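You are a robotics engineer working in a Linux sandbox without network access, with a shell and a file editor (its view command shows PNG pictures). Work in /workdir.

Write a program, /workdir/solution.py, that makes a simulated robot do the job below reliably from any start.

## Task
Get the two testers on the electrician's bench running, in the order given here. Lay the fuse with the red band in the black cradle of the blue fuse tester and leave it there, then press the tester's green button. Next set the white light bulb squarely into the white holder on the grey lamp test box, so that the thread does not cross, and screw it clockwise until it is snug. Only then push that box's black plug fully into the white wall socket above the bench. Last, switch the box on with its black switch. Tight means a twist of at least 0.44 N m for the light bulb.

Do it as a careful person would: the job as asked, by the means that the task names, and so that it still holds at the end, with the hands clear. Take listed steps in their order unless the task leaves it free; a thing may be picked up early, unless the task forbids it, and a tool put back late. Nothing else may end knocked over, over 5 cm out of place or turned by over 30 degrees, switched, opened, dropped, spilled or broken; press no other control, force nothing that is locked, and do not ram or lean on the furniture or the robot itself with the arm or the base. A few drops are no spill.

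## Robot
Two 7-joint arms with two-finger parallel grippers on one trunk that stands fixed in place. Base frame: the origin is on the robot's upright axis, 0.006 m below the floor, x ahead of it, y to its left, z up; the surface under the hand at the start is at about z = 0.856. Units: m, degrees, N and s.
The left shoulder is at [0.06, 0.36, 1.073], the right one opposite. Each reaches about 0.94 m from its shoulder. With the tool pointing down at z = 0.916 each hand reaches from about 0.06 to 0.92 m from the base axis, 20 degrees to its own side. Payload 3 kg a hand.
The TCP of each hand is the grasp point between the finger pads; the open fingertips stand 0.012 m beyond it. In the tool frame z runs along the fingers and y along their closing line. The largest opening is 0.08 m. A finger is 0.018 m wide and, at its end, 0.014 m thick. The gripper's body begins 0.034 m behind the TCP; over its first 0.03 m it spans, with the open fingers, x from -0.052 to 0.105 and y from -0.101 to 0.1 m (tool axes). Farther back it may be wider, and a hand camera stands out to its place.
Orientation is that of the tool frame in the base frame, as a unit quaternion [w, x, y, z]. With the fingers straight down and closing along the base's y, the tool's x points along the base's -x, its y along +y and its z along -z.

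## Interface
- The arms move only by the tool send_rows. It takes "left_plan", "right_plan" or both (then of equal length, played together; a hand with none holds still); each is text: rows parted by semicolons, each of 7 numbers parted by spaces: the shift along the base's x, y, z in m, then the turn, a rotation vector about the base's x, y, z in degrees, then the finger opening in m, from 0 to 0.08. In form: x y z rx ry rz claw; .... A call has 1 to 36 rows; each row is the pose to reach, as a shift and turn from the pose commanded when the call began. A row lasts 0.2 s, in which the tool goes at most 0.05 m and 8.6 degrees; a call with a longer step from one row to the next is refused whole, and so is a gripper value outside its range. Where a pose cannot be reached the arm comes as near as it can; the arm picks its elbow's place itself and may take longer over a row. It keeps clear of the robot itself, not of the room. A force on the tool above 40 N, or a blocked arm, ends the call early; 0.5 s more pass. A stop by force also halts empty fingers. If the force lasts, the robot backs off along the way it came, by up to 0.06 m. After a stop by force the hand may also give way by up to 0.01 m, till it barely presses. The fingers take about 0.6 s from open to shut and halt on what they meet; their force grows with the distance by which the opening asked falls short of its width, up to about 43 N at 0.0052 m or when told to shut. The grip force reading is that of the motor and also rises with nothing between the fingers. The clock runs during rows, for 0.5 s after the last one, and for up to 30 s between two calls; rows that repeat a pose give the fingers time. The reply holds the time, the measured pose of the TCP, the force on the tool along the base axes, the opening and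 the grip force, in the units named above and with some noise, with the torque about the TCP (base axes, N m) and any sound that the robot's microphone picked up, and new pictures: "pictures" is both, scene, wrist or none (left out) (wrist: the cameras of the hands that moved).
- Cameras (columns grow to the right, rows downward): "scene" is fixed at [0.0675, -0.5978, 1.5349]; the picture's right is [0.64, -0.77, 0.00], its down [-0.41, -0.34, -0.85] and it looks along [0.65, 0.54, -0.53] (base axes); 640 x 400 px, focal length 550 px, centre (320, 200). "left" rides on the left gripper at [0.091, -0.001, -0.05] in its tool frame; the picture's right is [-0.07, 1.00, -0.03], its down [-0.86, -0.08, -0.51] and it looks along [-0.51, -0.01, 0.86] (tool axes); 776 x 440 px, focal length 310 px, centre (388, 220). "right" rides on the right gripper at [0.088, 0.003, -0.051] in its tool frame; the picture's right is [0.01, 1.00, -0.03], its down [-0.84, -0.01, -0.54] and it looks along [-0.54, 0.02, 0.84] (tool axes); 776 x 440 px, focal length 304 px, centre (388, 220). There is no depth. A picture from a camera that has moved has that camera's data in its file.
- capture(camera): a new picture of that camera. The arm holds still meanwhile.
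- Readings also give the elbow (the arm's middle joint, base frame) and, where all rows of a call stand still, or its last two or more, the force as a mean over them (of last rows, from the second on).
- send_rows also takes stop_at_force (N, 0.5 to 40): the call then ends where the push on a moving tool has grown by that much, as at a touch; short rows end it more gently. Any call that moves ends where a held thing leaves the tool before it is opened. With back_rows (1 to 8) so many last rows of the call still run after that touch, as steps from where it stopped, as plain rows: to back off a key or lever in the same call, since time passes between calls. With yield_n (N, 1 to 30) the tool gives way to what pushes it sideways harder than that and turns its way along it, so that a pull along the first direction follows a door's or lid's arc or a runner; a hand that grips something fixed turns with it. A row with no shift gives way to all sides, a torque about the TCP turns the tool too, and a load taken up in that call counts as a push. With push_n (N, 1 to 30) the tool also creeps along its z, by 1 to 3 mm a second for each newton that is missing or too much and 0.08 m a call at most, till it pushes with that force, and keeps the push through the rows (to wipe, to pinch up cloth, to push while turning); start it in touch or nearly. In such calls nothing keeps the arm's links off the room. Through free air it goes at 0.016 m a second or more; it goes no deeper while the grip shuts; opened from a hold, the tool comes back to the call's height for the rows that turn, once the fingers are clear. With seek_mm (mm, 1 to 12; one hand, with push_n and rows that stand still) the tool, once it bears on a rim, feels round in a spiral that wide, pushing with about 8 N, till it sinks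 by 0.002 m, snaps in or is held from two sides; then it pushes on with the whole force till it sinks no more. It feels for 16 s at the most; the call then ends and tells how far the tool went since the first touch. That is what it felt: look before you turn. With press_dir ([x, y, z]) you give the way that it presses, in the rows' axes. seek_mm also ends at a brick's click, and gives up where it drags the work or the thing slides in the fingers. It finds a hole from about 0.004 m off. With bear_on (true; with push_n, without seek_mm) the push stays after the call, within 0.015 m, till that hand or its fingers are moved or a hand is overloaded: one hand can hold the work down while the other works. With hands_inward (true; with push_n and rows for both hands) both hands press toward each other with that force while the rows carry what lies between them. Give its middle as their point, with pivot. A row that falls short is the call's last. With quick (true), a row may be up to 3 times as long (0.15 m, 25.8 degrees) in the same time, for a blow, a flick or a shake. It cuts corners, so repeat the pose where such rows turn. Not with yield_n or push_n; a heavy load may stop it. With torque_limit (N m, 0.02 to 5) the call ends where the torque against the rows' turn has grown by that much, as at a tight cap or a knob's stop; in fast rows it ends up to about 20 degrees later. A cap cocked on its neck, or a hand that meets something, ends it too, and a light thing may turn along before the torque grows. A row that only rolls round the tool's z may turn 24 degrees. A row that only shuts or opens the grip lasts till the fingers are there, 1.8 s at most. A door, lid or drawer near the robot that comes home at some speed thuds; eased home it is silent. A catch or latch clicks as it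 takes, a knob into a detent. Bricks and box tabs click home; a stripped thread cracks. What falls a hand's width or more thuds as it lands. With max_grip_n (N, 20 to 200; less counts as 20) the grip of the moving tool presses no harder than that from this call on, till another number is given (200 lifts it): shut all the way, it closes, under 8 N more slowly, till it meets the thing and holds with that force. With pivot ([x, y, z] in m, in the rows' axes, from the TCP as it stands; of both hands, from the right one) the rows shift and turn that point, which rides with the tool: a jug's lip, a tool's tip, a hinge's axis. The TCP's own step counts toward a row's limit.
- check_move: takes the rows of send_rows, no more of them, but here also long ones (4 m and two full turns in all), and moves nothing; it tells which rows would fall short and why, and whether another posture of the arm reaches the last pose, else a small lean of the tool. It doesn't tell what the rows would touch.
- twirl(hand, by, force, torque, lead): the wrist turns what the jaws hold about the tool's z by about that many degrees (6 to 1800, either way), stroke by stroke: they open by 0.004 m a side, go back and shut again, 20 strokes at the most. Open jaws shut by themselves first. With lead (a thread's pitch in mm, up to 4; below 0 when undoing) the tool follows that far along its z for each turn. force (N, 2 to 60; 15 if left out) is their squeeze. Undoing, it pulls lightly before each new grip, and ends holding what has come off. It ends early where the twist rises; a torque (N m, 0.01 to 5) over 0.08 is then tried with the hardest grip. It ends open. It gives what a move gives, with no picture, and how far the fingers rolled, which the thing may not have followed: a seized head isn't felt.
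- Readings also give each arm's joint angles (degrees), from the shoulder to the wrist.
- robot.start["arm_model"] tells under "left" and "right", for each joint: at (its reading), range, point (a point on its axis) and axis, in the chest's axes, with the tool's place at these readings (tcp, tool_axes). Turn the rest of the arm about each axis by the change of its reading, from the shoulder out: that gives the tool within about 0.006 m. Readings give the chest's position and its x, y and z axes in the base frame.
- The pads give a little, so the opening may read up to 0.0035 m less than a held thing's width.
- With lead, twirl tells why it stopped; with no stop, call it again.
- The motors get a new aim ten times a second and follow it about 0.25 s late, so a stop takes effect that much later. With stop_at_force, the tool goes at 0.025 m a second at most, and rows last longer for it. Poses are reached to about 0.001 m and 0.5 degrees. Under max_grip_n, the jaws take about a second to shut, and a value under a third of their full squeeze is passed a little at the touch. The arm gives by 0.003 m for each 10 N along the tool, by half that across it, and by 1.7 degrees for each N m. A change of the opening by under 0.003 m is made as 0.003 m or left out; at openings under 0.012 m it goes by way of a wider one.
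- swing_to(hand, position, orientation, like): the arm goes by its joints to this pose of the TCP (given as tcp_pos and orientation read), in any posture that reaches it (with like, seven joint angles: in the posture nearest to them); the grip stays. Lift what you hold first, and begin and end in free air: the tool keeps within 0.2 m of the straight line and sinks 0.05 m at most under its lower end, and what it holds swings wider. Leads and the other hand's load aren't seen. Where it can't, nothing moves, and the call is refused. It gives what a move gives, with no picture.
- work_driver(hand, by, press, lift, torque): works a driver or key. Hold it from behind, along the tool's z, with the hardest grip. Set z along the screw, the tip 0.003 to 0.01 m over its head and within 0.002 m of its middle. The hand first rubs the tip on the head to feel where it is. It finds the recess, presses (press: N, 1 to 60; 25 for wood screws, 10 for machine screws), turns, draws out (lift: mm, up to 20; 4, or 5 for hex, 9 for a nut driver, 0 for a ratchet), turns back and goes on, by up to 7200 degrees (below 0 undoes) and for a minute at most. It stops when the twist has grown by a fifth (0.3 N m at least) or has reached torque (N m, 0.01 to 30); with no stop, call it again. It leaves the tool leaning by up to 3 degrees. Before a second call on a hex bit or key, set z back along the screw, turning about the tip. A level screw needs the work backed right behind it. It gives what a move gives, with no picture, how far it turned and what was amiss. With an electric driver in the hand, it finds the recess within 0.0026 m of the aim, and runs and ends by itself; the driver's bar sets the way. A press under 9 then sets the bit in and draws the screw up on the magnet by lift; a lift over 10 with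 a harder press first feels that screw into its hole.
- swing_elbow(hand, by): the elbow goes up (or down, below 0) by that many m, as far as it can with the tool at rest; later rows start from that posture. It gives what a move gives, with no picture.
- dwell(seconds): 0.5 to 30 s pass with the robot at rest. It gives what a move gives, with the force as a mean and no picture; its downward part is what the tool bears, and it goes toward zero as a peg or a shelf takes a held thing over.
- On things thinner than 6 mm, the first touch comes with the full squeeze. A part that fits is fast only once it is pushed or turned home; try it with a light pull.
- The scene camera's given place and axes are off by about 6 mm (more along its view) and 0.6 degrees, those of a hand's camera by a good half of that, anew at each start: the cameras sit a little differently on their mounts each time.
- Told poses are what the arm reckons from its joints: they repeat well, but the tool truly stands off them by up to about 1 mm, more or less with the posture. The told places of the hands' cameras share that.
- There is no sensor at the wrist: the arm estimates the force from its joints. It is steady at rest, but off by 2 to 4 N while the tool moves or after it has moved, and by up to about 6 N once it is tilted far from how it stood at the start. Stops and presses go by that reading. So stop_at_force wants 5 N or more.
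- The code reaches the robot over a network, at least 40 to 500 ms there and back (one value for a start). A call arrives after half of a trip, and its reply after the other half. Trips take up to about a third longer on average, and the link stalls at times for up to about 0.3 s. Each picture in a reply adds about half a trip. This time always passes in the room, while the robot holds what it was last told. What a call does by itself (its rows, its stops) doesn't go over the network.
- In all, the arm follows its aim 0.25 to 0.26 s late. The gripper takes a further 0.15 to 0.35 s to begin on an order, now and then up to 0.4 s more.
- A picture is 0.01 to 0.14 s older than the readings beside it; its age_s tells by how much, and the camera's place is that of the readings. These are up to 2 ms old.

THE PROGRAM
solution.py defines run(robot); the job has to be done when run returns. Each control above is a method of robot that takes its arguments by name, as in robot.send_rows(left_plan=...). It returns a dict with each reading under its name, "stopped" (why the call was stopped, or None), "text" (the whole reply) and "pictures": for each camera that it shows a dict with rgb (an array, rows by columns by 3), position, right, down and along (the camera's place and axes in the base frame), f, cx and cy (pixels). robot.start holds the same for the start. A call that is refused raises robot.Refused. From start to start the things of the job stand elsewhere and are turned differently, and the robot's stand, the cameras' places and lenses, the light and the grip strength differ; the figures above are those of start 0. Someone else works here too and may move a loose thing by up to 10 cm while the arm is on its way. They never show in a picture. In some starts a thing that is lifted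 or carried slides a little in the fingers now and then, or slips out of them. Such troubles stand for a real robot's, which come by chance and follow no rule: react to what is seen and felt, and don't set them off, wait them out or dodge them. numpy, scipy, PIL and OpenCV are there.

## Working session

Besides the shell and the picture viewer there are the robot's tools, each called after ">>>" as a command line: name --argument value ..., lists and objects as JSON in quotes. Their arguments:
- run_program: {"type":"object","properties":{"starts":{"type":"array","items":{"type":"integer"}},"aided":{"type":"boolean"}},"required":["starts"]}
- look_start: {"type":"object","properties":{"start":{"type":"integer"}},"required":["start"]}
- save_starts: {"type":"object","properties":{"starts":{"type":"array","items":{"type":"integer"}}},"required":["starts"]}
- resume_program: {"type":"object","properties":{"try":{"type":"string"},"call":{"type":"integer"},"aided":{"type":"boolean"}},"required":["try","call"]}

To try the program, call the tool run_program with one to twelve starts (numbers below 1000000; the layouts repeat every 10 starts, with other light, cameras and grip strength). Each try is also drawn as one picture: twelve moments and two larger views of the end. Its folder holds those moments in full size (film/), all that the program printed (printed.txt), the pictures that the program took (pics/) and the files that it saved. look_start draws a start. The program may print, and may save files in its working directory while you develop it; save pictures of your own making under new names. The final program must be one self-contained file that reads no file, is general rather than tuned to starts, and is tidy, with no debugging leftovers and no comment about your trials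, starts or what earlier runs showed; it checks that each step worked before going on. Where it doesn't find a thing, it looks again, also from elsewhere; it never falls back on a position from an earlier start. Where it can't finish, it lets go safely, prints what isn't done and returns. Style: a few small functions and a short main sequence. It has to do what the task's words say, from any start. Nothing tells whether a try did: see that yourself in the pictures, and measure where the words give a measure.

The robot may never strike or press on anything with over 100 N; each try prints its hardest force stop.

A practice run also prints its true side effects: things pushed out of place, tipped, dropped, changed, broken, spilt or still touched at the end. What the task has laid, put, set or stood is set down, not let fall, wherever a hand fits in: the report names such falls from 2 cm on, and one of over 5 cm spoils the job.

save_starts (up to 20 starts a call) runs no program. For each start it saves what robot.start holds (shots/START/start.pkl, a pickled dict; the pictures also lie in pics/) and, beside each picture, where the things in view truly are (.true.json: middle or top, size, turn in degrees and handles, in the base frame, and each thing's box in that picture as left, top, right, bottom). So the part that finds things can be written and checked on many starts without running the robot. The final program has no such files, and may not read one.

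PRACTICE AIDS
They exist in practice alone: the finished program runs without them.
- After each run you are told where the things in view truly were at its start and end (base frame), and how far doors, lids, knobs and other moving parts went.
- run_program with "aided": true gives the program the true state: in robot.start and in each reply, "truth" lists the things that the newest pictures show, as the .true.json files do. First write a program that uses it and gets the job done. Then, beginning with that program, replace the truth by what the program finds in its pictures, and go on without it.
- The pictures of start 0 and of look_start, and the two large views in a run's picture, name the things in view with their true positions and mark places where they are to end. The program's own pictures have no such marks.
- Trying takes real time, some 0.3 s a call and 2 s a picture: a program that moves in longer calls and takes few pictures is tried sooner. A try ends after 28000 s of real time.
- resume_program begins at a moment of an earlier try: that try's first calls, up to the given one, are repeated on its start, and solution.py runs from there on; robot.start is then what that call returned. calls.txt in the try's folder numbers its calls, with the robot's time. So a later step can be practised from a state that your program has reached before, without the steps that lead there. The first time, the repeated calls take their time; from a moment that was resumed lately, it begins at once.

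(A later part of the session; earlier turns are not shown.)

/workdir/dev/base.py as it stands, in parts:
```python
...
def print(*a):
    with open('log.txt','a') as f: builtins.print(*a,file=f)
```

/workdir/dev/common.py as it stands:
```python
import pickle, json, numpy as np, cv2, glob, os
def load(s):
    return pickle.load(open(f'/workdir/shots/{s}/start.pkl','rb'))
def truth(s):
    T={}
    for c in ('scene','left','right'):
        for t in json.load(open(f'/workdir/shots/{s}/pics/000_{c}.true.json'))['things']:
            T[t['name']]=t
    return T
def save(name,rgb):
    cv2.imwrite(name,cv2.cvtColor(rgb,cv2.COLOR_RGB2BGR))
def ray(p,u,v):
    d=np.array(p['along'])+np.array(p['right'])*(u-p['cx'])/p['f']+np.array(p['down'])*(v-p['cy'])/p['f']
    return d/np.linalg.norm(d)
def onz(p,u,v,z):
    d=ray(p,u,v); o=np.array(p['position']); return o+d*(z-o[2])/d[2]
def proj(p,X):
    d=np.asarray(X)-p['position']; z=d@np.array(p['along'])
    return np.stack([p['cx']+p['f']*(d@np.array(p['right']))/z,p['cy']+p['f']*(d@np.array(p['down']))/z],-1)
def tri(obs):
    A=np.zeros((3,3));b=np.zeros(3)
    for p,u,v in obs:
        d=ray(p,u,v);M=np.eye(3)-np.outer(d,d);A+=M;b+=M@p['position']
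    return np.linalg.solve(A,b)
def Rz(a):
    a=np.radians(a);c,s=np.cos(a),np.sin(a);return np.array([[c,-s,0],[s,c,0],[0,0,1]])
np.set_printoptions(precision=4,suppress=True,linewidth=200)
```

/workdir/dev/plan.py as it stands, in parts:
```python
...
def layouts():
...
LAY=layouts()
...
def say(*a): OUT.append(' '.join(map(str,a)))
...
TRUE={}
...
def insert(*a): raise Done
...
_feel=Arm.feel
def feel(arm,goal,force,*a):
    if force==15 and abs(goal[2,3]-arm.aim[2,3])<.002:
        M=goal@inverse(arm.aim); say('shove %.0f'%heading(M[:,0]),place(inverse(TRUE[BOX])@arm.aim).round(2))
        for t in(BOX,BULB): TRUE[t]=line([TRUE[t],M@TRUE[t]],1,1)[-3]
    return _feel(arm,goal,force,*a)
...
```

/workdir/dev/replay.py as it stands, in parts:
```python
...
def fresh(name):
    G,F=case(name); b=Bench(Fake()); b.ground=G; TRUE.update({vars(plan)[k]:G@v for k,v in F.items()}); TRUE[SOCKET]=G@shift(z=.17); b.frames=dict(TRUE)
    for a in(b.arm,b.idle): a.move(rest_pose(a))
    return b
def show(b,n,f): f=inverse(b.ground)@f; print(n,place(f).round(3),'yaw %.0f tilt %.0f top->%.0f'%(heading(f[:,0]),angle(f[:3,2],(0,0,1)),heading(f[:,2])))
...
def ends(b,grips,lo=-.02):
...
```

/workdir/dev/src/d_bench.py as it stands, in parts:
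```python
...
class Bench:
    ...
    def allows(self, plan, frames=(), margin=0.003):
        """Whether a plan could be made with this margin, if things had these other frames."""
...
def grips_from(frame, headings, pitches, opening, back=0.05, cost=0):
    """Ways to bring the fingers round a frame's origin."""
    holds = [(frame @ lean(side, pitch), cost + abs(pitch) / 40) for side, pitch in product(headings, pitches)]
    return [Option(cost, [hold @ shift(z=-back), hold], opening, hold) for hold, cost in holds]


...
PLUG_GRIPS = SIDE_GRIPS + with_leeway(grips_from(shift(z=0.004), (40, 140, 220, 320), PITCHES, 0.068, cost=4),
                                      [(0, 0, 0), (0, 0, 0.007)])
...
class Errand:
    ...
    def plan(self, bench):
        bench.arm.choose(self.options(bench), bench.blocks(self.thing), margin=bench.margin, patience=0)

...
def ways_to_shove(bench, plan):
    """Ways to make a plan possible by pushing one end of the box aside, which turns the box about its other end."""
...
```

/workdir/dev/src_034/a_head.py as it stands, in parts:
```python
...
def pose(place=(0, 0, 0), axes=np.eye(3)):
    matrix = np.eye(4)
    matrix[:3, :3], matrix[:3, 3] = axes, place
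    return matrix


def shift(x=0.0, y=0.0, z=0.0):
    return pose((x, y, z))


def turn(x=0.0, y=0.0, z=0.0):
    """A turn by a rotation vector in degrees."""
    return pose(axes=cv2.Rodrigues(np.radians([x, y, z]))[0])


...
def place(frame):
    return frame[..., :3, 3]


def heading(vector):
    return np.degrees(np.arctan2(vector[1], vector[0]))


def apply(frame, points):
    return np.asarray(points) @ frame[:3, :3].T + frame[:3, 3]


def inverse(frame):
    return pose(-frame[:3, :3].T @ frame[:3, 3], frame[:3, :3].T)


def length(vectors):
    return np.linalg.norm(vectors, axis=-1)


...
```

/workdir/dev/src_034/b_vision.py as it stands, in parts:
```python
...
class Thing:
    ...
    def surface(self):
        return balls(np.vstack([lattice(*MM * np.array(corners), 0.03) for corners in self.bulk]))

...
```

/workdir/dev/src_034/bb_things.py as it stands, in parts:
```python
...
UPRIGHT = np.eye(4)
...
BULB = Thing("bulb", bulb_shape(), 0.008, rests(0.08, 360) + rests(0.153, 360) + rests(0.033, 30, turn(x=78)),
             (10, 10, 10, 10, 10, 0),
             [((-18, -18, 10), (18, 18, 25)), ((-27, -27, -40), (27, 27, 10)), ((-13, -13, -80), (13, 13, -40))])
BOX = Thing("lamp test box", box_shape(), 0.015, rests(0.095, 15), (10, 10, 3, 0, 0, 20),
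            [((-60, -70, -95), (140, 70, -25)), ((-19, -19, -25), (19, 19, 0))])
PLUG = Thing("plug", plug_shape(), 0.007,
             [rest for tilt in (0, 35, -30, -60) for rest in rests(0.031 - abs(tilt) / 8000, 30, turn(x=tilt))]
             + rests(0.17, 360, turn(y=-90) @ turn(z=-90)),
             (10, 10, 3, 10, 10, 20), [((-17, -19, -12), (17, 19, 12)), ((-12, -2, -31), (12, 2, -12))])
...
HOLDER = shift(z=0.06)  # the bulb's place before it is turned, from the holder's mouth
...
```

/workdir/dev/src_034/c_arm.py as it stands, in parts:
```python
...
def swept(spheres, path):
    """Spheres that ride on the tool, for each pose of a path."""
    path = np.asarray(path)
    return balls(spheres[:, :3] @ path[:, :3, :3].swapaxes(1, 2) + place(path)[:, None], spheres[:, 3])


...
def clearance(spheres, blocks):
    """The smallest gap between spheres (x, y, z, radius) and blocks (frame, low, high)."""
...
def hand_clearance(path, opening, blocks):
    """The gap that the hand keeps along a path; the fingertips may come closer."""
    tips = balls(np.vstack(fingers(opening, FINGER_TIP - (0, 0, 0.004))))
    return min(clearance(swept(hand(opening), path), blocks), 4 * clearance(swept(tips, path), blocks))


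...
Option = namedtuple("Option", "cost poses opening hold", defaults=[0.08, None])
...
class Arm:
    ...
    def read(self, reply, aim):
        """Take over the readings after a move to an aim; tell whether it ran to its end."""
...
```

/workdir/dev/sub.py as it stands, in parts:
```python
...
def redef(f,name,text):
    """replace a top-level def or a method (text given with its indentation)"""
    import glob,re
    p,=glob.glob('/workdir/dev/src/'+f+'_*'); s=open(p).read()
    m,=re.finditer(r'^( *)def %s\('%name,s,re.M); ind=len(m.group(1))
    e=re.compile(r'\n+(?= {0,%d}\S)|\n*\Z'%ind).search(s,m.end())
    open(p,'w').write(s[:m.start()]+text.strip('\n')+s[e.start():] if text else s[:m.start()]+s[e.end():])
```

```bash
cd /workdir && cat dev/src/e_steps.py dev/src/bb_things.py
```

```text
# ---------------------------------------------------------------- the steps

SNUG = 0.68  # N m: the twist that is asked for, and the noise of its reading on top


def find_the_bench(bench):
    """Draw both hands back, check their cameras and find the wall socket, from which the room is laid out."""
    def lookout(arm, y):
        return shift(y=y) @ rest_pose(arm) @ turn(*arm.random.uniform(-1, 1, 3) * (0, 5, 12))

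    views = []
    for arm in (bench.idle, bench.arm):
        arm.move(lookout(arm, 0))
        arm.calibrate()
    for y in (-0.12, 0.05, 0.22):
        bench.arm.move(lookout(bench.arm, y))
        views.append(bench.arm.look())
    match = SOCKET.fit(views, SOCKET.guesses(views, shift(z=0.856), (0.6, -1), (1.2, 0.2)))
    if not match:
        raise Failed("the wall socket is nowhere to be seen")
    bench.frames[SOCKET], bench.ground = match.frame, raised(match.frame, -0.17)
    bench.notice([BOX, BULB, PLUG], views, place(bench.ground), 0.6)
    bench.survey(BOX, BULB, PLUG)
    bench.ground = raised(bench.locate(SOCKET, 35, 3), -0.17)


def ways_to_cradle(bench, fuse):
    cradle = bench.frames[TESTER] @ CRADLE
    return [Option(10 * height, [raised(fuse, cradle[2, 3] + height - fuse[2, 3]),
                                 *(raised(cradle @ turn(z=end), up) for up in (height, 0.026, 0.009))])
            for end, height in product((0, 180), (0.03, 0.09))]


def lay_the_fuse(bench):
    def in_cradle():
        fuse = bench.locate(FUSE, beside=(BLUE_FUSE, YELLOW_FUSE))
        return np.all(np.abs(place(inverse(bench.frames[TESTER] @ CRADLE) @ fuse)) < (0.007, 0.011, 0.006))

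    arm, errand = bench.use("left"), Errand(FUSE, FUSE_GRIPS, ways_to_cradle, 1)
    bench.locate(TESTER)
    if in_cradle():
        return
    make_way(bench, errand, BULB, BULB_GRIPS, partial(open_places, thing=BULB))
    above, = errand.fetch(bench)
    insert(bench, TESTER, raised(above, -0.009), 6, 0.012)
    arm.move(raised(arm.aim, 0.001))
    let_go(bench)
    if not in_cradle():
        raise Failed("the fuse does not lie in the cradle")


def press_the_button(bench):
    if not press(bench, TESTER, UPRIGHT, [0], (10, 20, 32), "click"):
        raise Failed("the button does not click")


def ways_to_turn(_, bulb):
    return [Option(60 / stroke, [bulb, bulb @ turn(z=-stroke)]) for stroke in (70, 50, 35)]


def ways_to_holder(bench, bulb):
    seats = [stood(bulb, place(bench.frames[BOX] @ HOLDER), more) for more in range(-150, 181, 30)]
    return [Option(length(difference(bulb, seat)[1]) / 90 + way.cost,
                   [raised(bulb, seat[2, 3] + 0.035 - bulb[2, 3]), raised(seat, 0.035), raised(seat, 0.028), *way.poses])
            for seat in seats for way in ways_to_turn(bench, seat)]


def twist(arm, start, end, press):
    """Grip the bulb, press it down and turn it toward a pose till it resists; return by how many degrees."""
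    arm.move(start)
    arm.grip(0)
    arm.move(raised(start, -press))
    arm.play(line([arm.aim, raised(end, -press - 0.001)], degrees=2), torque_limit=SNUG)
    turned = length(difference(start, arm.tool)[1])
    arm.grip(0.074)
    return turned


def screw(bench, start, end):
    """Turn the bulb in strokes till it resists from the start of one. Pressing keeps the box from turning along."""
    for _ in range(20):
        turned = twist(bench.arm, start, end, 0.006 if bench.screwed else 0.001)
        bench.screwed += turned
        if turned < 7:
            break
    else:
        raise Failed("the bulb does not get snug")
    if bench.screwed < 140:
        while bench.screwed > -30:
            bench.screwed -= max(10, twist(bench.arm, end, start, -0.001))
        bench.screwed = 0
        raise Failed("the bulb's thread was crossed")


def fit_the_bulb(bench):
    bench.locate(BOX)
    arm, bulb = bench.arm, bench.locate(BULB, 15)
    if bulb[2, 2] > 0.95:
        bench.frames[BULB] = pose(place(bulb))
    if bench.screwed:
        seat, end = Errand(BULB, BULB_GRIPS, ways_to_turn, 2, lift=0).fetch(bench)
    else:
        seat, end = Errand(BULB, BULB_GRIPS, ways_to_holder, 2).fetch(bench)
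        insert(bench, BOX, seat, 6, 0.006)
    bulb = bench.frames[BULB] = pose(place(arm.aim @ inverse(arm.load[1])))
    arm.load = None
    screw(bench, arm.aim, bulb @ inverse(seat) @ end @ inverse(bulb) @ arm.aim)
    withdraw(bench, BULB)


def plug_places(bench):
    box = bench.frames[BOX]
    cord = max(CORD_LENGTH, *(cord_span(box, end) for end in (bench.frames[PLUG], bench.frames[SOCKET] @ PLUGGED)))
    return [plug for plug in open_places(bench, PLUG, 0.14, 90) if cord_span(box, plug) < cord]


def off_the_lever(bench, plug):
    """A plug beside the switch is first drawn away along the bench, or its cord might raise the lever."""
    lever = bench.frames[BOX] @ SWITCH
    if length(place(plug) - apply(lever, (0, -0.05, 0))) > 0.1:
        return plug
    return pose((*apply(lever, (0, -0.2, 0))[:2], plug[2, 3]), plug[:3, :3])


def ways_to_socket(bench, plug):
    """The plug is turned either way round: first about the upright and then toward the wall, or all in one."""
    home, plug, ways = bench.frames[SOCKET] @ PLUGGED, off_the_lever(bench, plug), []
    far, near, seat = (home @ shift(z=out) for out in (0.09, 0.028, 0.005))
    swivel, spin = (heading(home[:, 0]) - heading(plug[:, 0])) % 360, difference(plug, home)[1]
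    for (low, high), back in product(ways_up(bench, plug, (0.1, 0.17)), (0, 180)):
        swivelled = stood(plug, place(high + far) / 2, swivel / 2 - back)
        spun, above = (turn(*spin * (0.5 - back / length(spin))) @ plug)[:3, :3], raised(near @ shift(z=0.02), 0.04)
        for turns in ([swivelled, far @ turn(x=-35)], [swivelled @ turn(x=30), far @ turn(x=-35)],
                      [pose(place(swivelled), spun), far], [raised(pose(place(swivelled), plug[:3, :3]), 0.07), pose(place(above), spun), above]):
            ways.append(Option(abs(swivel / 2 - back) / 90 + 5 * length(place(high - plug)),
                               [plug, low, high, *turns, near, seat]))
    return ways


def fetch_the_plug(bench):
    """Bring the plug before the socket; the box or the plug is shifted first only if there is no other way."""
    errand = Errand(PLUG, SIDE_GRIPS, ways_to_socket, 1)
    if not bench.allows(errand.plan):
        shove_the_box(bench, errand.plan_plainly)
        bench.locate(PLUG, 10, 3)
        for give in (0, 0.01, -0.01):  # the box slides at a touch, so the hand may pass this much closer to the bulb
            bulb = pose(give * bench.ground[:3, 1]) @ bench.frames[BOX] @ HOLDER
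            if bench.allows(errand.plan, {BULB: bulb}):
                bench.frames[BULB] = bulb
                break
    errand.grips = PLUG_GRIPS
    make_way(bench, errand, PLUG, PLUG_GRIPS, plug_places, [shift(z=-0.006) @ turn(x=-45), turn(z=8), turn(z=-8)])
    errand.fetch(bench)


def plug_in(bench):
    def proud():
        """By how much the plug stands out of the socket."""
        plug = inverse(bench.frames[SOCKET] @ PLUGGED) @ bench.locate(PLUG, 25, 3)
        return plug[2, 3] if length(place(plug)) < 0.02 else np.inf

    if proud() == np.inf:
        fetch_the_plug(bench)
        bench.arm.sounds = ""
        insert(bench, SOCKET, bench.frames[SOCKET] @ PLUGGED, 36, 0.009)
        let_go(bench)
    if "snap" not in bench.arm.sounds or proud() > 0.003:
        if proud() < np.inf:
            press(bench, PLUG, shift(z=0.012), (-20, 20), [38], "snap")
        if proud() > 0.003:
            raise Failed("the plug is not fully in")


def ways_to_switch(box):
    """Ways to pinch the lever and raise it by turning the hand about its pivot."""
    ways = []
    for pitch, roll, twist in product(range(15, 56, 5), (0, 180), (0, -15, 15)):
        pinch = turn(x=25) @ shift(y=-0.025) @ turn(y=twist) @ turn(x=-25) @ lean(90, pitch, roll)
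        poses = [pinch @ shift(z=-0.05), *(turn(x=-up) @ pinch for up in range(0, 37, 9))]
        poses.append(shift(y=-0.04, z=0.01) @ poses[-1])
        ways.append(Option(abs(pitch - 40) / 40 + abs(twist) / 10, box @ SWITCH @ poses, 0.03))
    return ways


def plan_switching(bench):
    bench.arm.choose(ways_to_switch(bench.frames[BOX]), bench.blocks(), margin=bench.margin, patience=0)


def switch_on(bench):
    def lit():
        bulb = place(bench.frames[BOX] @ HOLDER)
        return any(view.glows(bulb) for view in bench.look_at(bulb, 0.25, 20, 2, BULB))

    if lit():
        return
    bench.locate(BOX, 20)
    if not bench.allows(plan_switching):
        shove_the_box(bench, plan_switching)
    way = bench.begin(ways_to_switch(bench.frames[BOX]))
    bench.arm.feel(way.poses[1], 8)
    bench.arm.grip(0)
    bench.arm.move(*way.poses[2:-1], step=0.003, degrees=4)
    bench.arm.grip(way.opening)
    bench.arm.move(way.poses[-1], step=0.01)
    if not lit():
        raise Failed("the bulb does not light")


def persist(step, bench, attempts=5):
    """Try a step till it works; return what went wrong last if it never does."""
    for _ in range(attempts):
        try:
            recover(bench)
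            return step(bench)
        except bench.mishaps as error:
            trouble = error
    return trouble


STEPS = [find_the_bench, lay_the_fuse, press_the_button, fit_the_bulb, plug_in, switch_on]


def run(robot):
    bench = Bench(robot)
    for number, step in enumerate(STEPS):
        trouble = persist(step, bench)
        if trouble:
            print(f"Not done, as {trouble}:", ", ".join(left.__name__.replace("_", " ") for left in STEPS[number:]))
            break
    persist(Bench.park, bench)
# ---------------------------------------------------------------- the things (sizes in mm)

MM = 0.001
UPRIGHT = np.eye(4)


def rod(radius, start, end, frame=UPRIGHT, sides=24):
    return MM * apply(frame, lathe([(radius, start), (radius, end)], sides))


def slab(low, high):
    return lattice(MM * np.array(low), MM * np.array(high))


def pads_shape():
    profile = ((-8, -5.4), (10.2, -5.4), (10.2, 9), (0, 12), (-8, 11.5))
    pads = fingers(0.08, MM * np.array([(x, y, z) for y in (0, 8.4) for x, z in profile]))
    return Shape(pads[0], *(part(pad, -8 * LIGHT) for pad in pads))


def fuse_shape(colour):
    def side(normal):
        return abs(normal[0]) < 0.5

    band, white, core = (rod(radius, -end, end, turn(y=90), 8) for radius, end in ((9.4, 3.2), (9.1, 14.9), (9, 23)))
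    whole = MM * apply(turn(y=90), lathe([(7.8, -25), (9.3, -23), (9.3, 23), (7.8, 25)], 8))
    return Shape(core, part(band, colour, 0.001, side), part(white, 8 * LIGHT, 0.003, side), part(whole, 25 * BLUE, 0.003))


def tester_shape():
    case = MM * rounded((-124, -19, -50), (33, 111, -9), 8)
    brass = (slab((-101.5, y, -5.5), (-68.5, y + 17.7, -5.3)) for y in (17.15, 57.15))
    return Shape(case, part(case, 4 * BLUE, 0.005), part(rod(9, -6, -1, shift(-1.5)), -5 * RED - 2 * BLUE),
                 part(slab((-15, 24, -8), (15, 94.4, -7.8)), 4 * LIGHT),
                 *(part(contact, 3 * LIGHT - 3 * BLUE) for contact in brass))


def bulb_shape():
    glass = MM * lathe([(14, -55.5), (29.5, -19.9), (30.2, -0.9), (21.5, 18.2), (9.5, 25)])
    return Shape(glass, part(glass, 6 * LIGHT + 12 * BLUE), part(rod(13, -79.5, -55.5), -10 * LIGHT))


def box_shape():
    case = MM * rounded((-60, -70, -95), (140, 70, -25), 6.5)
    return Shape(case, part(case, 30 * BLUE, 0.006), part(rod(20, -25, 0), 10 * LIGHT),
                 part(rod(15.1, -0.2, 0), -6 * LIGHT), part(slab((79.4, -71, -75), (100.6, -70, -45)), -10 * LIGHT))


def plug_shape():
    body, outlet = MM * rounded((-18, -20, -12), (18, 20, 12), 6.4), shift(z=1.8) @ turn(x=90)
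    return Shape(body, part(body, -8 * LIGHT), part(rod(5.25, 20, 34.3, outlet), -8 * LIGHT, 0.001),
                 part(rod(3, 34.3, 42, outlet), -8 * LIGHT, bare=lambda normal: abs(normal[1]) < 0.5), plain=True)


def socket_shape():
    plate = slab((0, -41.5, -41.5), (6.9, 41.5, 41.5))
    holes = (rod(2.75, 0, 0.3, shift(y=y, z=-0.4) @ turn(y=90)) for y in (-9.5, 9.5))
    return Shape(plate, part(plate, 8 * LIGHT, 0.004), part(rod(24.1, 0, 0.3, turn(y=90)), 8 * LIGHT, 0.006),
                 *(part(hole, -5 * LIGHT, 0.0006) for hole in holes))


def rests(height, step, tilt=UPRIGHT, span=360):
    return [(height, turn(z=yaw) @ tilt) for yaw in range(0, span, step)]


PADS = pads_shape()
SOCKET = Thing("wall socket", socket_shape(), 0.015, [(0.17, turn(z=yaw)) for yaw in (-10, 0, 10)],
               (30, 30, 15, 0, 0, 10), [((0, -42, -42), (42, 42, 42))])
FUSE, BLUE_FUSE, YELLOW_FUSE = (
    Thing(name + " fuse", fuse_shape(colour), 0.0033, rests(0.009, 30, span=180) + rests(0.051, 30, span=180),
          (10, 10, 4, 0, 3, 20), [((-25, -9, -9), (25, 9, 9))])
    for name, colour in (("red", 4 * RED + 2 * BLUE), ("blue", 3 * BLUE), ("yellow", -3 * BLUE - 2 * RED)))
TESTER = Thing("fuse tester", tester_shape(), 0.015, rests(0.05, 20), (10, 10, 3, 0, 0, 20),
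               [((-125, -20, -50), (35, 112, -9)), ((-108, 11, -9), (-62, 81, 1)), ((-10, -10, -9), (10, 10, 0))])
BULB = Thing("bulb", bulb_shape(), 0.008, rests(0.08, 360) + rests(0.153, 360) + rests(0.033, 30, turn(x=78)),
             (10, 10, 10, 10, 10, 0),
             [((-18, -18, 10), (18, 18, 25)), ((-27, -27, -40), (27, 27, 10)), ((-13, -13, -80), (13, 13, -40))])
BOX = Thing("lamp test box", box_shape(), 0.015, rests(0.095, 15), (10, 10, 3, 0, 0, 20),
            [((-60, -70, -95), (140, 70, -25)), ((-19, -19, -25), (19, 19, 0))])
PLUG = Thing("plug", plug_shape(), 0.007,
             [rest for tilt in (0, 35, -30, -60) for rest in rests(0.031 - abs(tilt) / 8000, 30, turn(x=tilt))]
             + rests(0.17, 360, turn(y=-90) @ turn(z=-90)),
             (10, 10, 3, 10, 10, 20), [((-17, -19, -12), (17, 19, 12)), ((-12, -2, -31), (12, 2, -12))])

CRADLE = shift(-0.085, 0.046, 0.001) @ turn(z=90)  # the fuse's place, from the tester's button
HOLDER = shift(z=0.06)  # the bulb's place before it is turned, from the holder's mouth
SWITCH = shift(0.09, -0.07, -0.06)  # the lever's pivot, from the holder's mouth
CORD = (0.16, 0, -0.07)  # where the cord leaves the box, from the holder's mouth
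CORD_LENGTH = 0.255  # as far as the cord surely reaches between its stiff ends
PLUGGED = shift(-0.012) @ turn(y=-90) @ turn(z=-90)  # the plug's place with its cord down, from the socket
```

```bash
cd /workdir && cat dev/plan.py dev/pp dev/replay.py dev/nofuse.py; cat /tmp/x6.py
```

```text
"""offline planner test: python3 dev/plan.py STEP[,STEP] START|rN ...   (kinematic fake robot, true frames)"""
import sys,time; sys.path.insert(0,'/workdir/dev')
import os; os.environ['OMP_NUM_THREADS']=os.environ['OPENBLAS_NUM_THREADS']='1'
from common import *
for _f in ('a','b','bb','c','d','e'): exec(open(glob.glob('/workdir/dev/src/%s_*'%_f)[0]).read())
def layouts():
    if os.path.exists('/workdir/dev/layouts.pkl'): return pickle.load(open('/workdir/dev/layouts.pkl','rb'))
    out={}
    for d in glob.glob('/workdir/runs/015*'):
        T=pickle.load(open(d+'/log.pkl','rb'))[-1]['truth']; t=T['lamp test box socket']
        G=pose(t['centre'])@turn(z=t['yaw']+90)@shift(-.011,0,-.17); z=G[2,3]; F={}
        t=T['red fuse']; F['FUSE']=pose(t['centre'])@turn(z=t['yaw'])
        for c in('blue','yellow'): t=T[c+' fuse']; F[c.upper()+'_FUSE']=pose(t['centre'])@turn(z=t['yaw'])
        t=T['fuse cradle']; F['TESTER']=pose(t['top'])@turn(z=t['yaw']+90)@shift(.085,-.046,.008)
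        t=T['light bulb']; F['BULB']=shift(*t['centre'][:2],z+.08)
        t=T['lamp test box']; F['BOX']=pose(t['centre'])@turn(z=t['yaw'])@shift(-.04,0,.0475)
        t=T['lamp test box plug']; F['PLUG']=pose(t['centre'])@turn(z=t['yaw'])@shift(z=.0095)
        out[int(d.split('start')[1])%10]={k:inverse(G)@v for k,v in F.items()}
    pickle.dump(out,open('/workdir/dev/layouts.pkl','wb')); return out
LAY=layouts()
def case(name):
    if name[0]!='r':
        t=truth(name)['lamp test box socket']; F=dict(LAY[int(name)%10])
        return pose(t['centre'])@turn(z=t['yaw']+90)@shift(-.011,0,-.17),F
    r=np.random.default_rng(int(name[1:])); u=r.uniform; yaw=u(-7,7)
    G=shift(u(.79,.92)+yaw*.008,u(-.47,-.36)+yaw*.016,u(.84,.865))@turn(z=yaw); F=dict(LAY[r.integers(10)])
    while True:
        B=shift(u(-.21,-.07),u(.03,.33),.095)@turn(z=u(-180,180) if os.environ.get('ANY') else u(-185,15))@shift(-.04); c=apply(B,lattice((-.06,-.07,0),(.14,.07,0)))
        if c[:,0].max()>.035 or c[:,0].min()<-.315 or c[:,1].max()>.44: continue
        bl=[(B,*MM*np.array(BOX.bulk[0]))]; ex=apply(B,(.14,0,-.064))
        P=shift(u(-.24,-.02) if u()<.5 else u(-.045,-.02),u(-.2,.3),.031)@turn(z=u(-180,180))@turn(x=r.choice([0,0,u(-20,20)]))
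        if clearance(balls([place(P)]),bl)<.045 or not .08<length(place(P)-ex)<.32: continue
        U=shift(u(-.3,-.05),u(-.1,.45),.08)
        if clearance(balls([place(U)-(0,0,.03)]),bl)<.06 or length(place(U-P)[:2])<.09: continue
        F.update(BOX=B,PLUG=P,BULB=U); return G,F
class Fake:
    class Refused(Exception): pass
    def __init__(s):
        s.start=load(0); s.r={k:v for k,v in s.start.items() if k!='pictures'}; s.n=0
        s.ch={d:Chain(s.start['arm_model'][d],pose(s.start['chest position'])) for d in('left','right')}; s.cmd={d:s.ch[d].forward([np.radians(s.r[d+'_joint angles'])])[7,0] for d in s.ch}
        for d in s.ch: s.put(d,np.radians(s.r[d+'_joint angles']))
        s.start=dict(s.r)
    def put(s,d,q,stopped=None):
        T=s.ch[d].forward([q])[7,0]; x,y,z,w=Rotation.from_matrix(T[:3,:3]).as_quat(); s.n+=1
        s.r.update({d+'_joint angles':np.degrees(q),d+'_tcp_pos':place(T),d+'_orientation':[w,x,y,z],'stopped':stopped,'heard':'click snap'}); return s.r
    def swing_to(s,hand,position,orientation,like): s.cmd[hand]=s.ch[hand].forward([np.radians(like)])[7,0]; return s.put(hand,np.radians(like))
    def send_rows(s,**k):
        d='left' if 'left_plan' in k else 'right'; q=np.radians(s.r[d+'_joint angles']); C=s.cmd[d]
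        for row in k[d+'_plan'].split(';'):
            v=np.array(row.split(),float); s.cmd[d]=pose(place(C)+v[:3],(turn(*v[3:6])@C)[:3,:3]); (n,),ok=s.ch[d].solve(s.cmd[d],q[None])
            if not ok.all(): say('SHORT')
            else: q=n
        s.r[d+'_gripper_width']=v[6] or s.w
        return s.put(d,q)
class Done(Exception): pass
OUT=[]
def say(*a): OUT.append(' '.join(map(str,a)))
class V:
    def __init__(s,arm): s.camera=arm.tool@pose(CAMERA)
    def glows(s,m): return any("o30" in o for o in OUT)
Arm.look=lambda a:V(a)
def _tool(T): return '%.0f/%.0f/%+.1f'%(heading(T[:,2]) if T[2,2]>-.999 else heading(-T[:,0]),angle(T[:3,2],(0,0,-1)),T[2,0])
_choose=Arm.choose
def choose(arm,options,blocks,*a,**k):
    t=time.time(); options=list(options); o,q=_choose(arm,options,blocks,*a,**k)
    if len(o.poses)>1 and not k.get('from_here') and 'patience' not in k: say('[c%.1f %s>%s gap%.0f o%.0f n%d %.0fs]'%(o.cost,_tool(o.poses[1]),_tool(o.poses[-1]),1000*hand_clearance(line([o.poses[0],*o.poses]),o.opening,blocks),1000*o.opening,len(o.poses),time.time()-t)); LAST.append((arm,o,q,blocks))
    return o,q
Arm.choose=choose; LAST=[]
TRUE={}
def _fit(thing,views,guesses): return Match(100,.9,TRUE[thing])
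Thing.fit=_fit; Thing.guesses=lambda t,*a:[TRUE[t]]
Bench.confirm=lambda b,t,v:b.frames[t]
def check_load(arm): return Match(99,1,arm.tool@inverse(arm.load[1])),None
def insert(*a): raise Done
_let=let_go
def let_go(bench):
    arm=bench.arm; t=arm.load[0]; F=arm.tool@inverse(arm.load[1]); F[2,3]=bench.ground[2,3]+t.rests[0][0]; arm.move(F@arm.load[1])
    if t is BOX and length(place(F-TRUE[t]))>.06: R=inverse(TRUE[t])@TRUE[PLUG]; R[0,3]+=.04; TRUE[PLUG]=F@R@shift(z=-.007)@turn(x=-45)
    TRUE[t]=F; F=inverse(bench.ground)@F; say('put',t.name,place(F)[:2].round(2),'%.0f'%heading(F[:,0])); _let(bench)
_feel=Arm.feel
def feel(arm,goal,force,*a):
    if force==15 and abs(goal[2,3]-arm.aim[2,3])<.002:
        M=goal@inverse(arm.aim); say('shove %.0f'%heading(M[:,0]),place(inverse(TRUE[BOX])@arm.aim).round(2))
        for t in(BOX,BULB): TRUE[t]=line([TRUE[t],M@TRUE[t]],1,1)[-3]
    return _feel(arm,goal,force,*a)
Arm.feel=feel
def everything(b):
    r=b.arm.robot
    for f,w,t,F in((fit_the_bulb,.057,BULB,TRUE[BOX]@HOLDER),(plug_in,.04,PLUG,TRUE[SOCKET]@PLUGGED)):
        r.w=w
        try: f(b)
        except Done: b.arm.load=None; withdraw(b,t); TRUE[t]=b.frames[t]=F
    r.w=.013; switch_on(b)
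def test(name,step):
    G,F=case(name); robot=Fake(); b=Bench(robot); b.ground=G; OUT.clear(); LAST.clear()
    TRUE.update({globals()[k]:G@v for k,v in F.items()}); TRUE[SOCKET]=G@shift(z=.17)
    if step in('plug','switch'): TRUE[BULB]=TRUE[BOX]@HOLDER
    if step=='switch': TRUE[PLUG]=TRUE[SOCKET]@PLUGGED
    r=np.random.default_rng(abs(int(name.lstrip('r'))))
    if step=='lying': h,t=BULB.rests[1+r.integers(12)]; TRUE[BULB]=raised(pose(place(TRUE[BULB])),h-.08)@t
    if step.startswith('moved'):
        r=np.random.default_rng([int(name.lstrip('r')),int(step[5:])]); step='fuse'; b.frames=dict(TRUE); bl=b.blocks(FUSE,'bench')
        while True:
            M=pose(apply(turn(z=r.uniform(0,360)),(r.uniform(.04,.1),0,0)))@TRUE[FUSE]@turn(z=r.uniform(-40,40))
            if clearance(balls(apply(M,lattice((-.025,-.009,0),(.025,.009,0),.01))),bl)>.008 and (inverse(G)@M)[0,3]>-.56: break
        TRUE[FUSE]=M; M=inverse(G)@M; say('fuse',place(M)[:2].round(3),'%.0f'%heading(M[:,0]))
    b.frames=dict(TRUE); robot.w=dict(fuse=.0155,bulb=.057,lying=.057,plug=.04,switch=.013,button=0,room=.04,all=.04)[step]
    for a in(b.arm,b.idle): a.move(rest_pose(a))
    if step=='button': b.use('left')
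    f=dict(fuse=lay_the_fuse,button=press_the_button,bulb=fit_the_bulb,lying=fit_the_bulb,plug=plug_in,switch=switch_on,all=everything)[step]
    def g(b):
        try: f(b)
        except Failed as e: say('FAILED:',e); raise
    t=time.time()
    try: ok=not persist(g,b,int(os.environ.get('A',1)))
    except Done: ok=True
    d=lambda k:'%s(%.2f,%.2f,%.0f)'%(k.lower(),*place(F[k])[:2],heading(F[k][:,0]))
    print('ok ' if ok else 'BAD',name,step,*(map(d,('BOX','PLUG','BULB')) if not ok or os.environ.get('V') else ()),*OUT,'calls',robot.n,'%.0fs'%(time.time()-t),flush=True); return b
if __name__=='__main__':
    for step in sys.argv[1].split(','):
        for n in sys.argv[2:]: test(n,step)
#!/bin/bash
# usage: dev/pp STEPS cases...   (offline planner on two cores)
s=$1; shift; printf '%s\n' "$@" | timeout ${T:-560} xargs -P2 -n1 python3 /workdir/dev/plan.py $s 2>&1 | grep -v "^ \|^Trace"
"""bench state of a run at a fit index, and reasons why options fail"""
import sys; sys.path.insert(0,'/workdir/dev')
import plan
from plan import *
from collections import Counter
def state(run,n):
    d=glob.glob('/workdir/runs/%s*'%run)[0]; F=pickle.load(open(d+'/fits.pkl','rb')); L=pickle.load(open(d+'/log.pkl','rb'))
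    TH={t.name:t for t in vars(plan).values() if isinstance(t,Thing)}; b=Bench(Fake())
    for kind,name,fr,V in F[:n+1]:
        if kind=='fit' and 'yellow' not in name and 'blue' not in name: b.frames[TH[name]]=fr
        if kind=='fit' and name=='wall socket': b.ground=raised(fr,-.17)
    r=L[V[-1][0]]['reply']
    for a in(b.arm,b.idle): a.read(r,UPRIGHT)
    TRUE.update(b.frames); return b,F
def names(blocks):
    return [([k for k,c in FURNITURE.items() if np.allclose(c[0],lo)]+[t.name for t in TRUE for c in t.bulk if np.allclose(MM*np.array(c[0]),lo)]+['robot'])[0] for f,lo,hi in blocks]
def reasons(arm,O,blocks,here=False,top=12):
    ex={}; N=names(blocks)
    for o in O:
        path=line([arm.tool if here else o.poses[0],*o.poses]); g=hand_clearance(o.poses,o.opening,blocks)
        if g>-.005: g=hand_clearance(path,o.opening,blocks)
        if g<-.005 and not here: continue
        key='%s>%s'%(plan._tool(o.poses[1]),plan._tool(o.poses[-1]))
        if g<.003: k='hand %s %.0f'%(N[np.argmin([hand_clearance(path,o.opening,[b]) for b in blocks])],g*1000)
        else:
            S,ok=arm.chain.solve(o.poses[0],SEED_POSTURES); S=[arm.joints] if here else S[ok]
            for n in range(2,len(o.poses)+1):
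                P=arm.chain.follow(line([path[0],*o.poses[:n]]),S) if len(S) else []
                if not len(P): break
            if not len(P): k='lost%d'%(n-1) if len(S) else 'unreach'
            else:
                c=np.array([[clearance(arm.chain.limbs(p),[b]) for b in blocks] for p in P]); i=c.min(1).argmax()
                k='%s %d/%d limb %s %.0f gap %.0f'%('OK' if c[i].min()>.005 else 'no',(c.min(1)>.005).sum(),len(P),N[c[i].argmin()],c[i].min()*1000,g*1000)
        ex.setdefault(key,Counter())[k]+=1
    for k,v in sorted(ex.items(),key=lambda e:-sum(s[:2] in('OK','no') for s in e[1]))[:top]: print(' ',k,dict(v.most_common(5)))
def fresh(name):
    G,F=case(name); b=Bench(Fake()); b.ground=G; TRUE.update({vars(plan)[k]:G@v for k,v in F.items()}); TRUE[SOCKET]=G@shift(z=.17); b.frames=dict(TRUE)
    for a in(b.arm,b.idle): a.move(rest_pose(a))
    return b
def show(b,n,f): f=inverse(b.ground)@f; print(n,place(f).round(3),'yaw %.0f tilt %.0f top->%.0f'%(heading(f[:,0]),angle(f[:3,2],(0,0,1)),heading(f[:,2])))
def perpose(arm,O,blocks,top=10):
    N=names(blocks); R=[]
    for o in O:
        segs=[line([a,a,c]) for a,c in zip(o.poses,o.poses[1:])]; g=[hand_clearance(p,o.opening,blocks) for p in segs]; R.append((min(g),o,g,segs))
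    seen=Counter()
    for m,o,g,segs in sorted(R,key=lambda e:-e[0]):
        key='%s>%s'%(plan._tool(o.poses[1]),plan._tool(o.poses[-1])); seen[key]+=1
        if seen[key]>1: continue
        if len(seen)>top: break
        S,ok=arm.chain.solve(o.poses[-1],SEED_POSTURES); L=max([clearance(arm.chain.limbs([s]),blocks) for s in S[ok]],default=-1)
        S,ok=arm.chain.solve(o.poses[0],SEED_POSTURES); L0=max([clearance(arm.chain.limbs([s]),blocks) for s in S[ok]],default=-1)
        print('  c%.1f'%o.cost,key,'limbs %.0f %.0f'%(L0*1000,L*1000),[('%.0f'%(x*1000))+(N[np.argmin([hand_clearance(p,o.opening,[k]) for k in blocks])][:6] if x<.004 else '') for x,p in zip(g,segs)])
def ends(b,grips,lo=-.02):
    e=Errand(PLUG,grips,ways_to_socket,1); bl=b.blocks(PLUG); N=names(bl); home=b.frames[SOCKET]@PLUGGED; seen=set()
    for g in list(e.free_grips(b))[::-1]:
        k=plan._tool(home@g.hold)
        if k in seen: continue
        seen.add(k); out=[]; m=1
        for T in (g.poses[1],home@shift(z=.005)@g.hold,home@shift(z=.028)@g.hold):
            S,ok=b.arm.chain.solve(T,SEED_POSTURES); c=np.array([[clearance(b.arm.chain.limbs([s]),[x]) for x in bl] for s in S[ok]]); h=[hand_clearance([T],.05,[x]) for x in bl]; m=min(m,*h)
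            out.append('%.0f %s '%(1000*min(h),N[np.argmin(h)][:6])+('/ %.0f %s'%(1000*c.min(1).max(),N[c[c.min(1).argmax()].argmin()][:6]) if ok.any() else 'unreach'))
        if m>lo: print('  ',plan._tool(g.poses[1]),k,out)

STEPS=[s for s in STEPS if s not in (lay_the_fuse,press_the_button)]

import sys; sys.path.insert(0,'/workdir/dev')
from replay import *
r=np.random.default_rng(int(sys.argv[1]))
d=((-.035,.015,-12),(-.038,.006,-7))[int(sys.argv[1])]
b=fresh('8'); B=b.frames[BOX]@shift(.04); B=pose(b.ground[:3,:3]@(d[0],d[1],0))@B@turn(z=d[2])@shift(-.04); b.frames[BOX]=B
b.frames[BULB]=b.frames[BOX]@HOLDER; e=Errand(PLUG,PLUG_GRIPS,ways_to_socket,1); bl=b.blocks(PLUG); N=names(bl)
g=[g for g in e.free_grips(b) if plan._tool(g.poses[1]).startswith('12/41')][-1]
home=b.frames[SOCKET]@PLUGGED; lifted=raised(g.poses[1],.012); plug=lifted@inverse(g.hold); spin=difference(plug,home)[1]
S,ok=b.arm.chain.solve(lifted,SEED_POSTURES); S=[s for s in S[ok] if clearance(b.arm.chain.limbs([s]),bl)>.003]; print(len(S),np.degrees(S[:4]).round())
def ev(x,back):
    P=[lifted]+[pose(apply(b.ground,v[:3]),(turn(*spin*v[3]*5*(1-back/length(spin)))@plug)[:3,:3])@g.hold for v in x]+[home@shift(z=.035)@g.hold]
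    path=line(P); h=hand_clearance(path,.05,bl); Q=b.arm.chain.follow(path,S)
    return min(h,.3-max(cord_span(B,p@inverse(g.hold)) for p in path),max([clearance(b.arm.chain.limbs(q),bl)/2 for q in Q],default=-1))
for back in (0,360):
    x=np.array([[-.13,.18,.08,0],[-.12,.1,.22,0],[-.07,0,.22,.1],[-.07,0,.21,.2]]); best=ev(x,back); print(back,best)
    if best<-.5: continue
    for i in range(500):
        y=x+r.normal(0,.015,x.shape)*(r.random(x.shape)<.3); v=ev(y,back)
        if v>best: x,best=y,v
    print(best,x.round(3))
```

```bash
cd /workdir && cat dev/sub.py && cat > /tmp/e1.py <<'EOF'
import sys; sys.path.insert(0,'/workdir/dev')
from sub import *
redef('d','ways_to_shove','''def ways_to_shove(bench, plan):
    """Ways to make a plan possible by pushing the box near one of its corners, about which it turns as it slides."""
    box, blocks = bench.frames[BOX], bench.blocks(BOX, BULB, "bench")
    for far, (end, side), slant in product((0.02, 0.035, 0.05, 0.065), ((-1, -1), (-1, 1), (1, 1)), (0, -35, 35)):
        corner, push = np.array([0.08 * end, 0.07 * side, 0]), apply(turn(z=slant), (0, -far * side, 0))
        spot, spin = box @ shift(0.04, 0, -0.033) @ pose(corner), np.degrees(np.cross(corner, push) / 0.153 ** 2)
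        change = spot @ pose(push) @ turn(*spin) @ inverse(spot)
        if clearance(swept(BOX.surface(), [change @ box]), blocks) > 0.008 and bench.allows(
                plan, {thing: change @ bench.frames[thing] for thing in (BOX, BULB)}, 0.007):
            stops = [spot @ shift(y=out * side) @ pose(part * push) for out, part in ((0.022, 0), (0.01, 0), (0.01, 1))]
            for cost, (above, beside), *_ in grips_from(UPRIGHT, range(0, 360, 45), (-20, 0, 20, 40), 0):
                poses = [stops[0] @ above, *stops @ beside, stops[-1] @ shift(y=0.01 * side) @ above]
                if hand_clearance(poses[:2], 0, bench.blocks()) > 0.008:
                    yield Option(cost + 40 * far + abs(slant) / 100, poses, 0)
''')
EOF
python3 /tmp/e1.py; python3 - <<'EOF'
import re
p='/workdir/dev/plan.py'; s=open(p).read()
old=s[s.index("def feel(arm,goal,force,*a):"):s.index("Arm.feel=feel")]
new='''def feel(arm,goal,force,*a):
    if force==15 and abs(goal[2,3]-arm.aim[2,3])<.002 and length(place(goal-arm.aim))>.015:
        d=place(goal-arm.aim); r=(place(arm.aim)-apply(TRUE[BOX],(.04,0,0)))*(1,1,0); w=np.degrees(np.cross(r,d)[2]/(.11**2+r@r))
        M=pose(place(goal))@turn(z=w)@pose(-place(arm.aim)); say('shove %.0fdeg'%w,place(inverse(TRUE[BOX])@arm.aim).round(2)[:2],(TRUE[BOX][:3,:3].T@d).round(3)[:2])
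        for t in(BOX,BULB): TRUE[t]=M@TRUE[t]
    return _feel(arm,goal,force,*a)
'''
s=s.replace(old,new)
s=s.replace("LAY=layouts()\n","LAY=layouts()\nLAY[3]['PLUG']=shift(-.035,.063,.029)@turn(z=118)@turn(x=-12)@turn(y=-4); LAY[4]['PLUG']=LAY[4]['PLUG']@turn(x=21); LAY[7]['PLUG']=LAY[7]['PLUG']@turn(y=-10)\n")
open(p,'w').write(s)
EOF
dev/pp all 6 3 4 7 8
```

```text
def sub(f,a,b):
    import glob
    p,=glob.glob('/workdir/dev/src/'+f+'_*'); s=open(p).read(); assert s.count(a)==1,(f,a,s.count(a)); open(p,'w').write(s.replace(a,b))
def redef(f,name,text):
    """replace a top-level def or a method (text given with its indentation)"""
    import glob,re
    p,=glob.glob('/workdir/dev/src/'+f+'_*'); s=open(p).read()
    m,=re.finditer(r'^( *)def %s\('%name,s,re.M); ind=len(m.group(1))
    e=re.compile(r'\n+(?= {0,%d}\S)|\n*\Z'%ind).search(s,m.end())
    open(p,'w').write(s[:m.start()]+text.strip('\n')+s[e.start():] if text else s[:m.start()]+s[e.end():])
ok  3 all [c2.4 90/60/-0.9>20/60/-0.9 gap12 o80 n8 2s] [c4.1 40/44/-0.6>-3/60/+0.9 gap8 o50 n10 2s] [c2.2 41/20/-0.3>41/20/-0.3 gap58 o0 n5 1s] shove -9deg [-0.04 -0.08] [-0.02   0.029] [c1.5 55/43/+0.6>4/15/+0.1 gap11 o30 n7 0s] calls 140 16s
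ok  6 all [c2.2 0/40/-0.6>-50/40/-0.6 gap16 o80 n8 3s] [c4.8 50/20/+0.3>14/103/+0.6 gap5 o68 n10 3s] [c2.4 45/0/-0.0>45/0/-0.0 gap30 o0 n5 1s] shove -13deg [-0.04 -0.08] [-0.029  0.041] [c1.8 60/52/+0.8>34/20/+0.2 gap6 o30 n7 0s] calls 130 26s
ok  7 all [c3.4 90/60/-0.9>-20/60/-0.9 gap12 o80 n8 1s] [c6.2 63/62/+0.9>77/60/+0.9 gap4 o50 n7 1s] put plug [-0.11 -0.02] -18 [c2.4 77/20/+0.3>5/110/+0.9 gap17 o50 n11 5s] [c0.1 -27/45/+0.7>-27/9/+0.2 gap17 o30 n7 0s] calls 175 54s
ok  4 all [c3.4 90/60/-0.9>-20/60/-0.9 gap12 o80 n8 1s] [c5.1 6/30/-0.4>-21/40/-0.6 gap16 o68 n7 0s] put plug [-0.14  0.01] 14 [c2.0 109/10/+0.2>5/100/+1.0 gap32 o50 n10 4s] [c0.2 -46/50/+0.8>-46/14/+0.2 gap12 o30 n7 0s] calls 172 68s
BAD 8 all box(-0.17,0.04,10) plug(-0.03,0.18,115) bulb(-0.26,0.40,2) [c1.9 30/40/-0.6>-40/40/-0.6 gap13 o80 n8 6s] FAILED: the right hand finds no clear way calls 43 19s
```

```bash
cd /workdir && cat > /tmp/y1.py <<'EOF'
import sys; sys.path.insert(0,'/workdir/dev')
from replay import *
b=fresh(sys.argv[1]); b.frames[BULB]=b.frames[BOX]@HOLDER; TRUE[BULB]=b.frames[BULB]
show(b,'plug',b.frames[PLUG]); show(b,'box',b.frames[BOX]); print(place(b.ground),heading(b.ground[:,0]))
ends(b,PLUG_GRIPS,-.03)
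EOF
python3 /tmp/y1.py 8; python3 /tmp/y1.py 18 | head -3; dev/mk
```

```text
plug [-0.026  0.184  0.032] yaw 115 tilt 0 top->0
box [-0.17   0.042  0.096] yaw 10 tilt 0 top->0
[ 0.911  -0.4666  0.855 ] -2.0
   12/41/+0.6 -2/50/-0.8 ['9 lamp t / 27 lamp t', '-1 bulb / 24 bulb', '-5 bulb / 46 bulb']
plug [-0.026  0.184  0.032] yaw 115 tilt 0 top->0
box [-0.17   0.042  0.096] yaw 10 tilt 0 top->0
[ 0.811  -0.4636  0.854 ] -2.0
```

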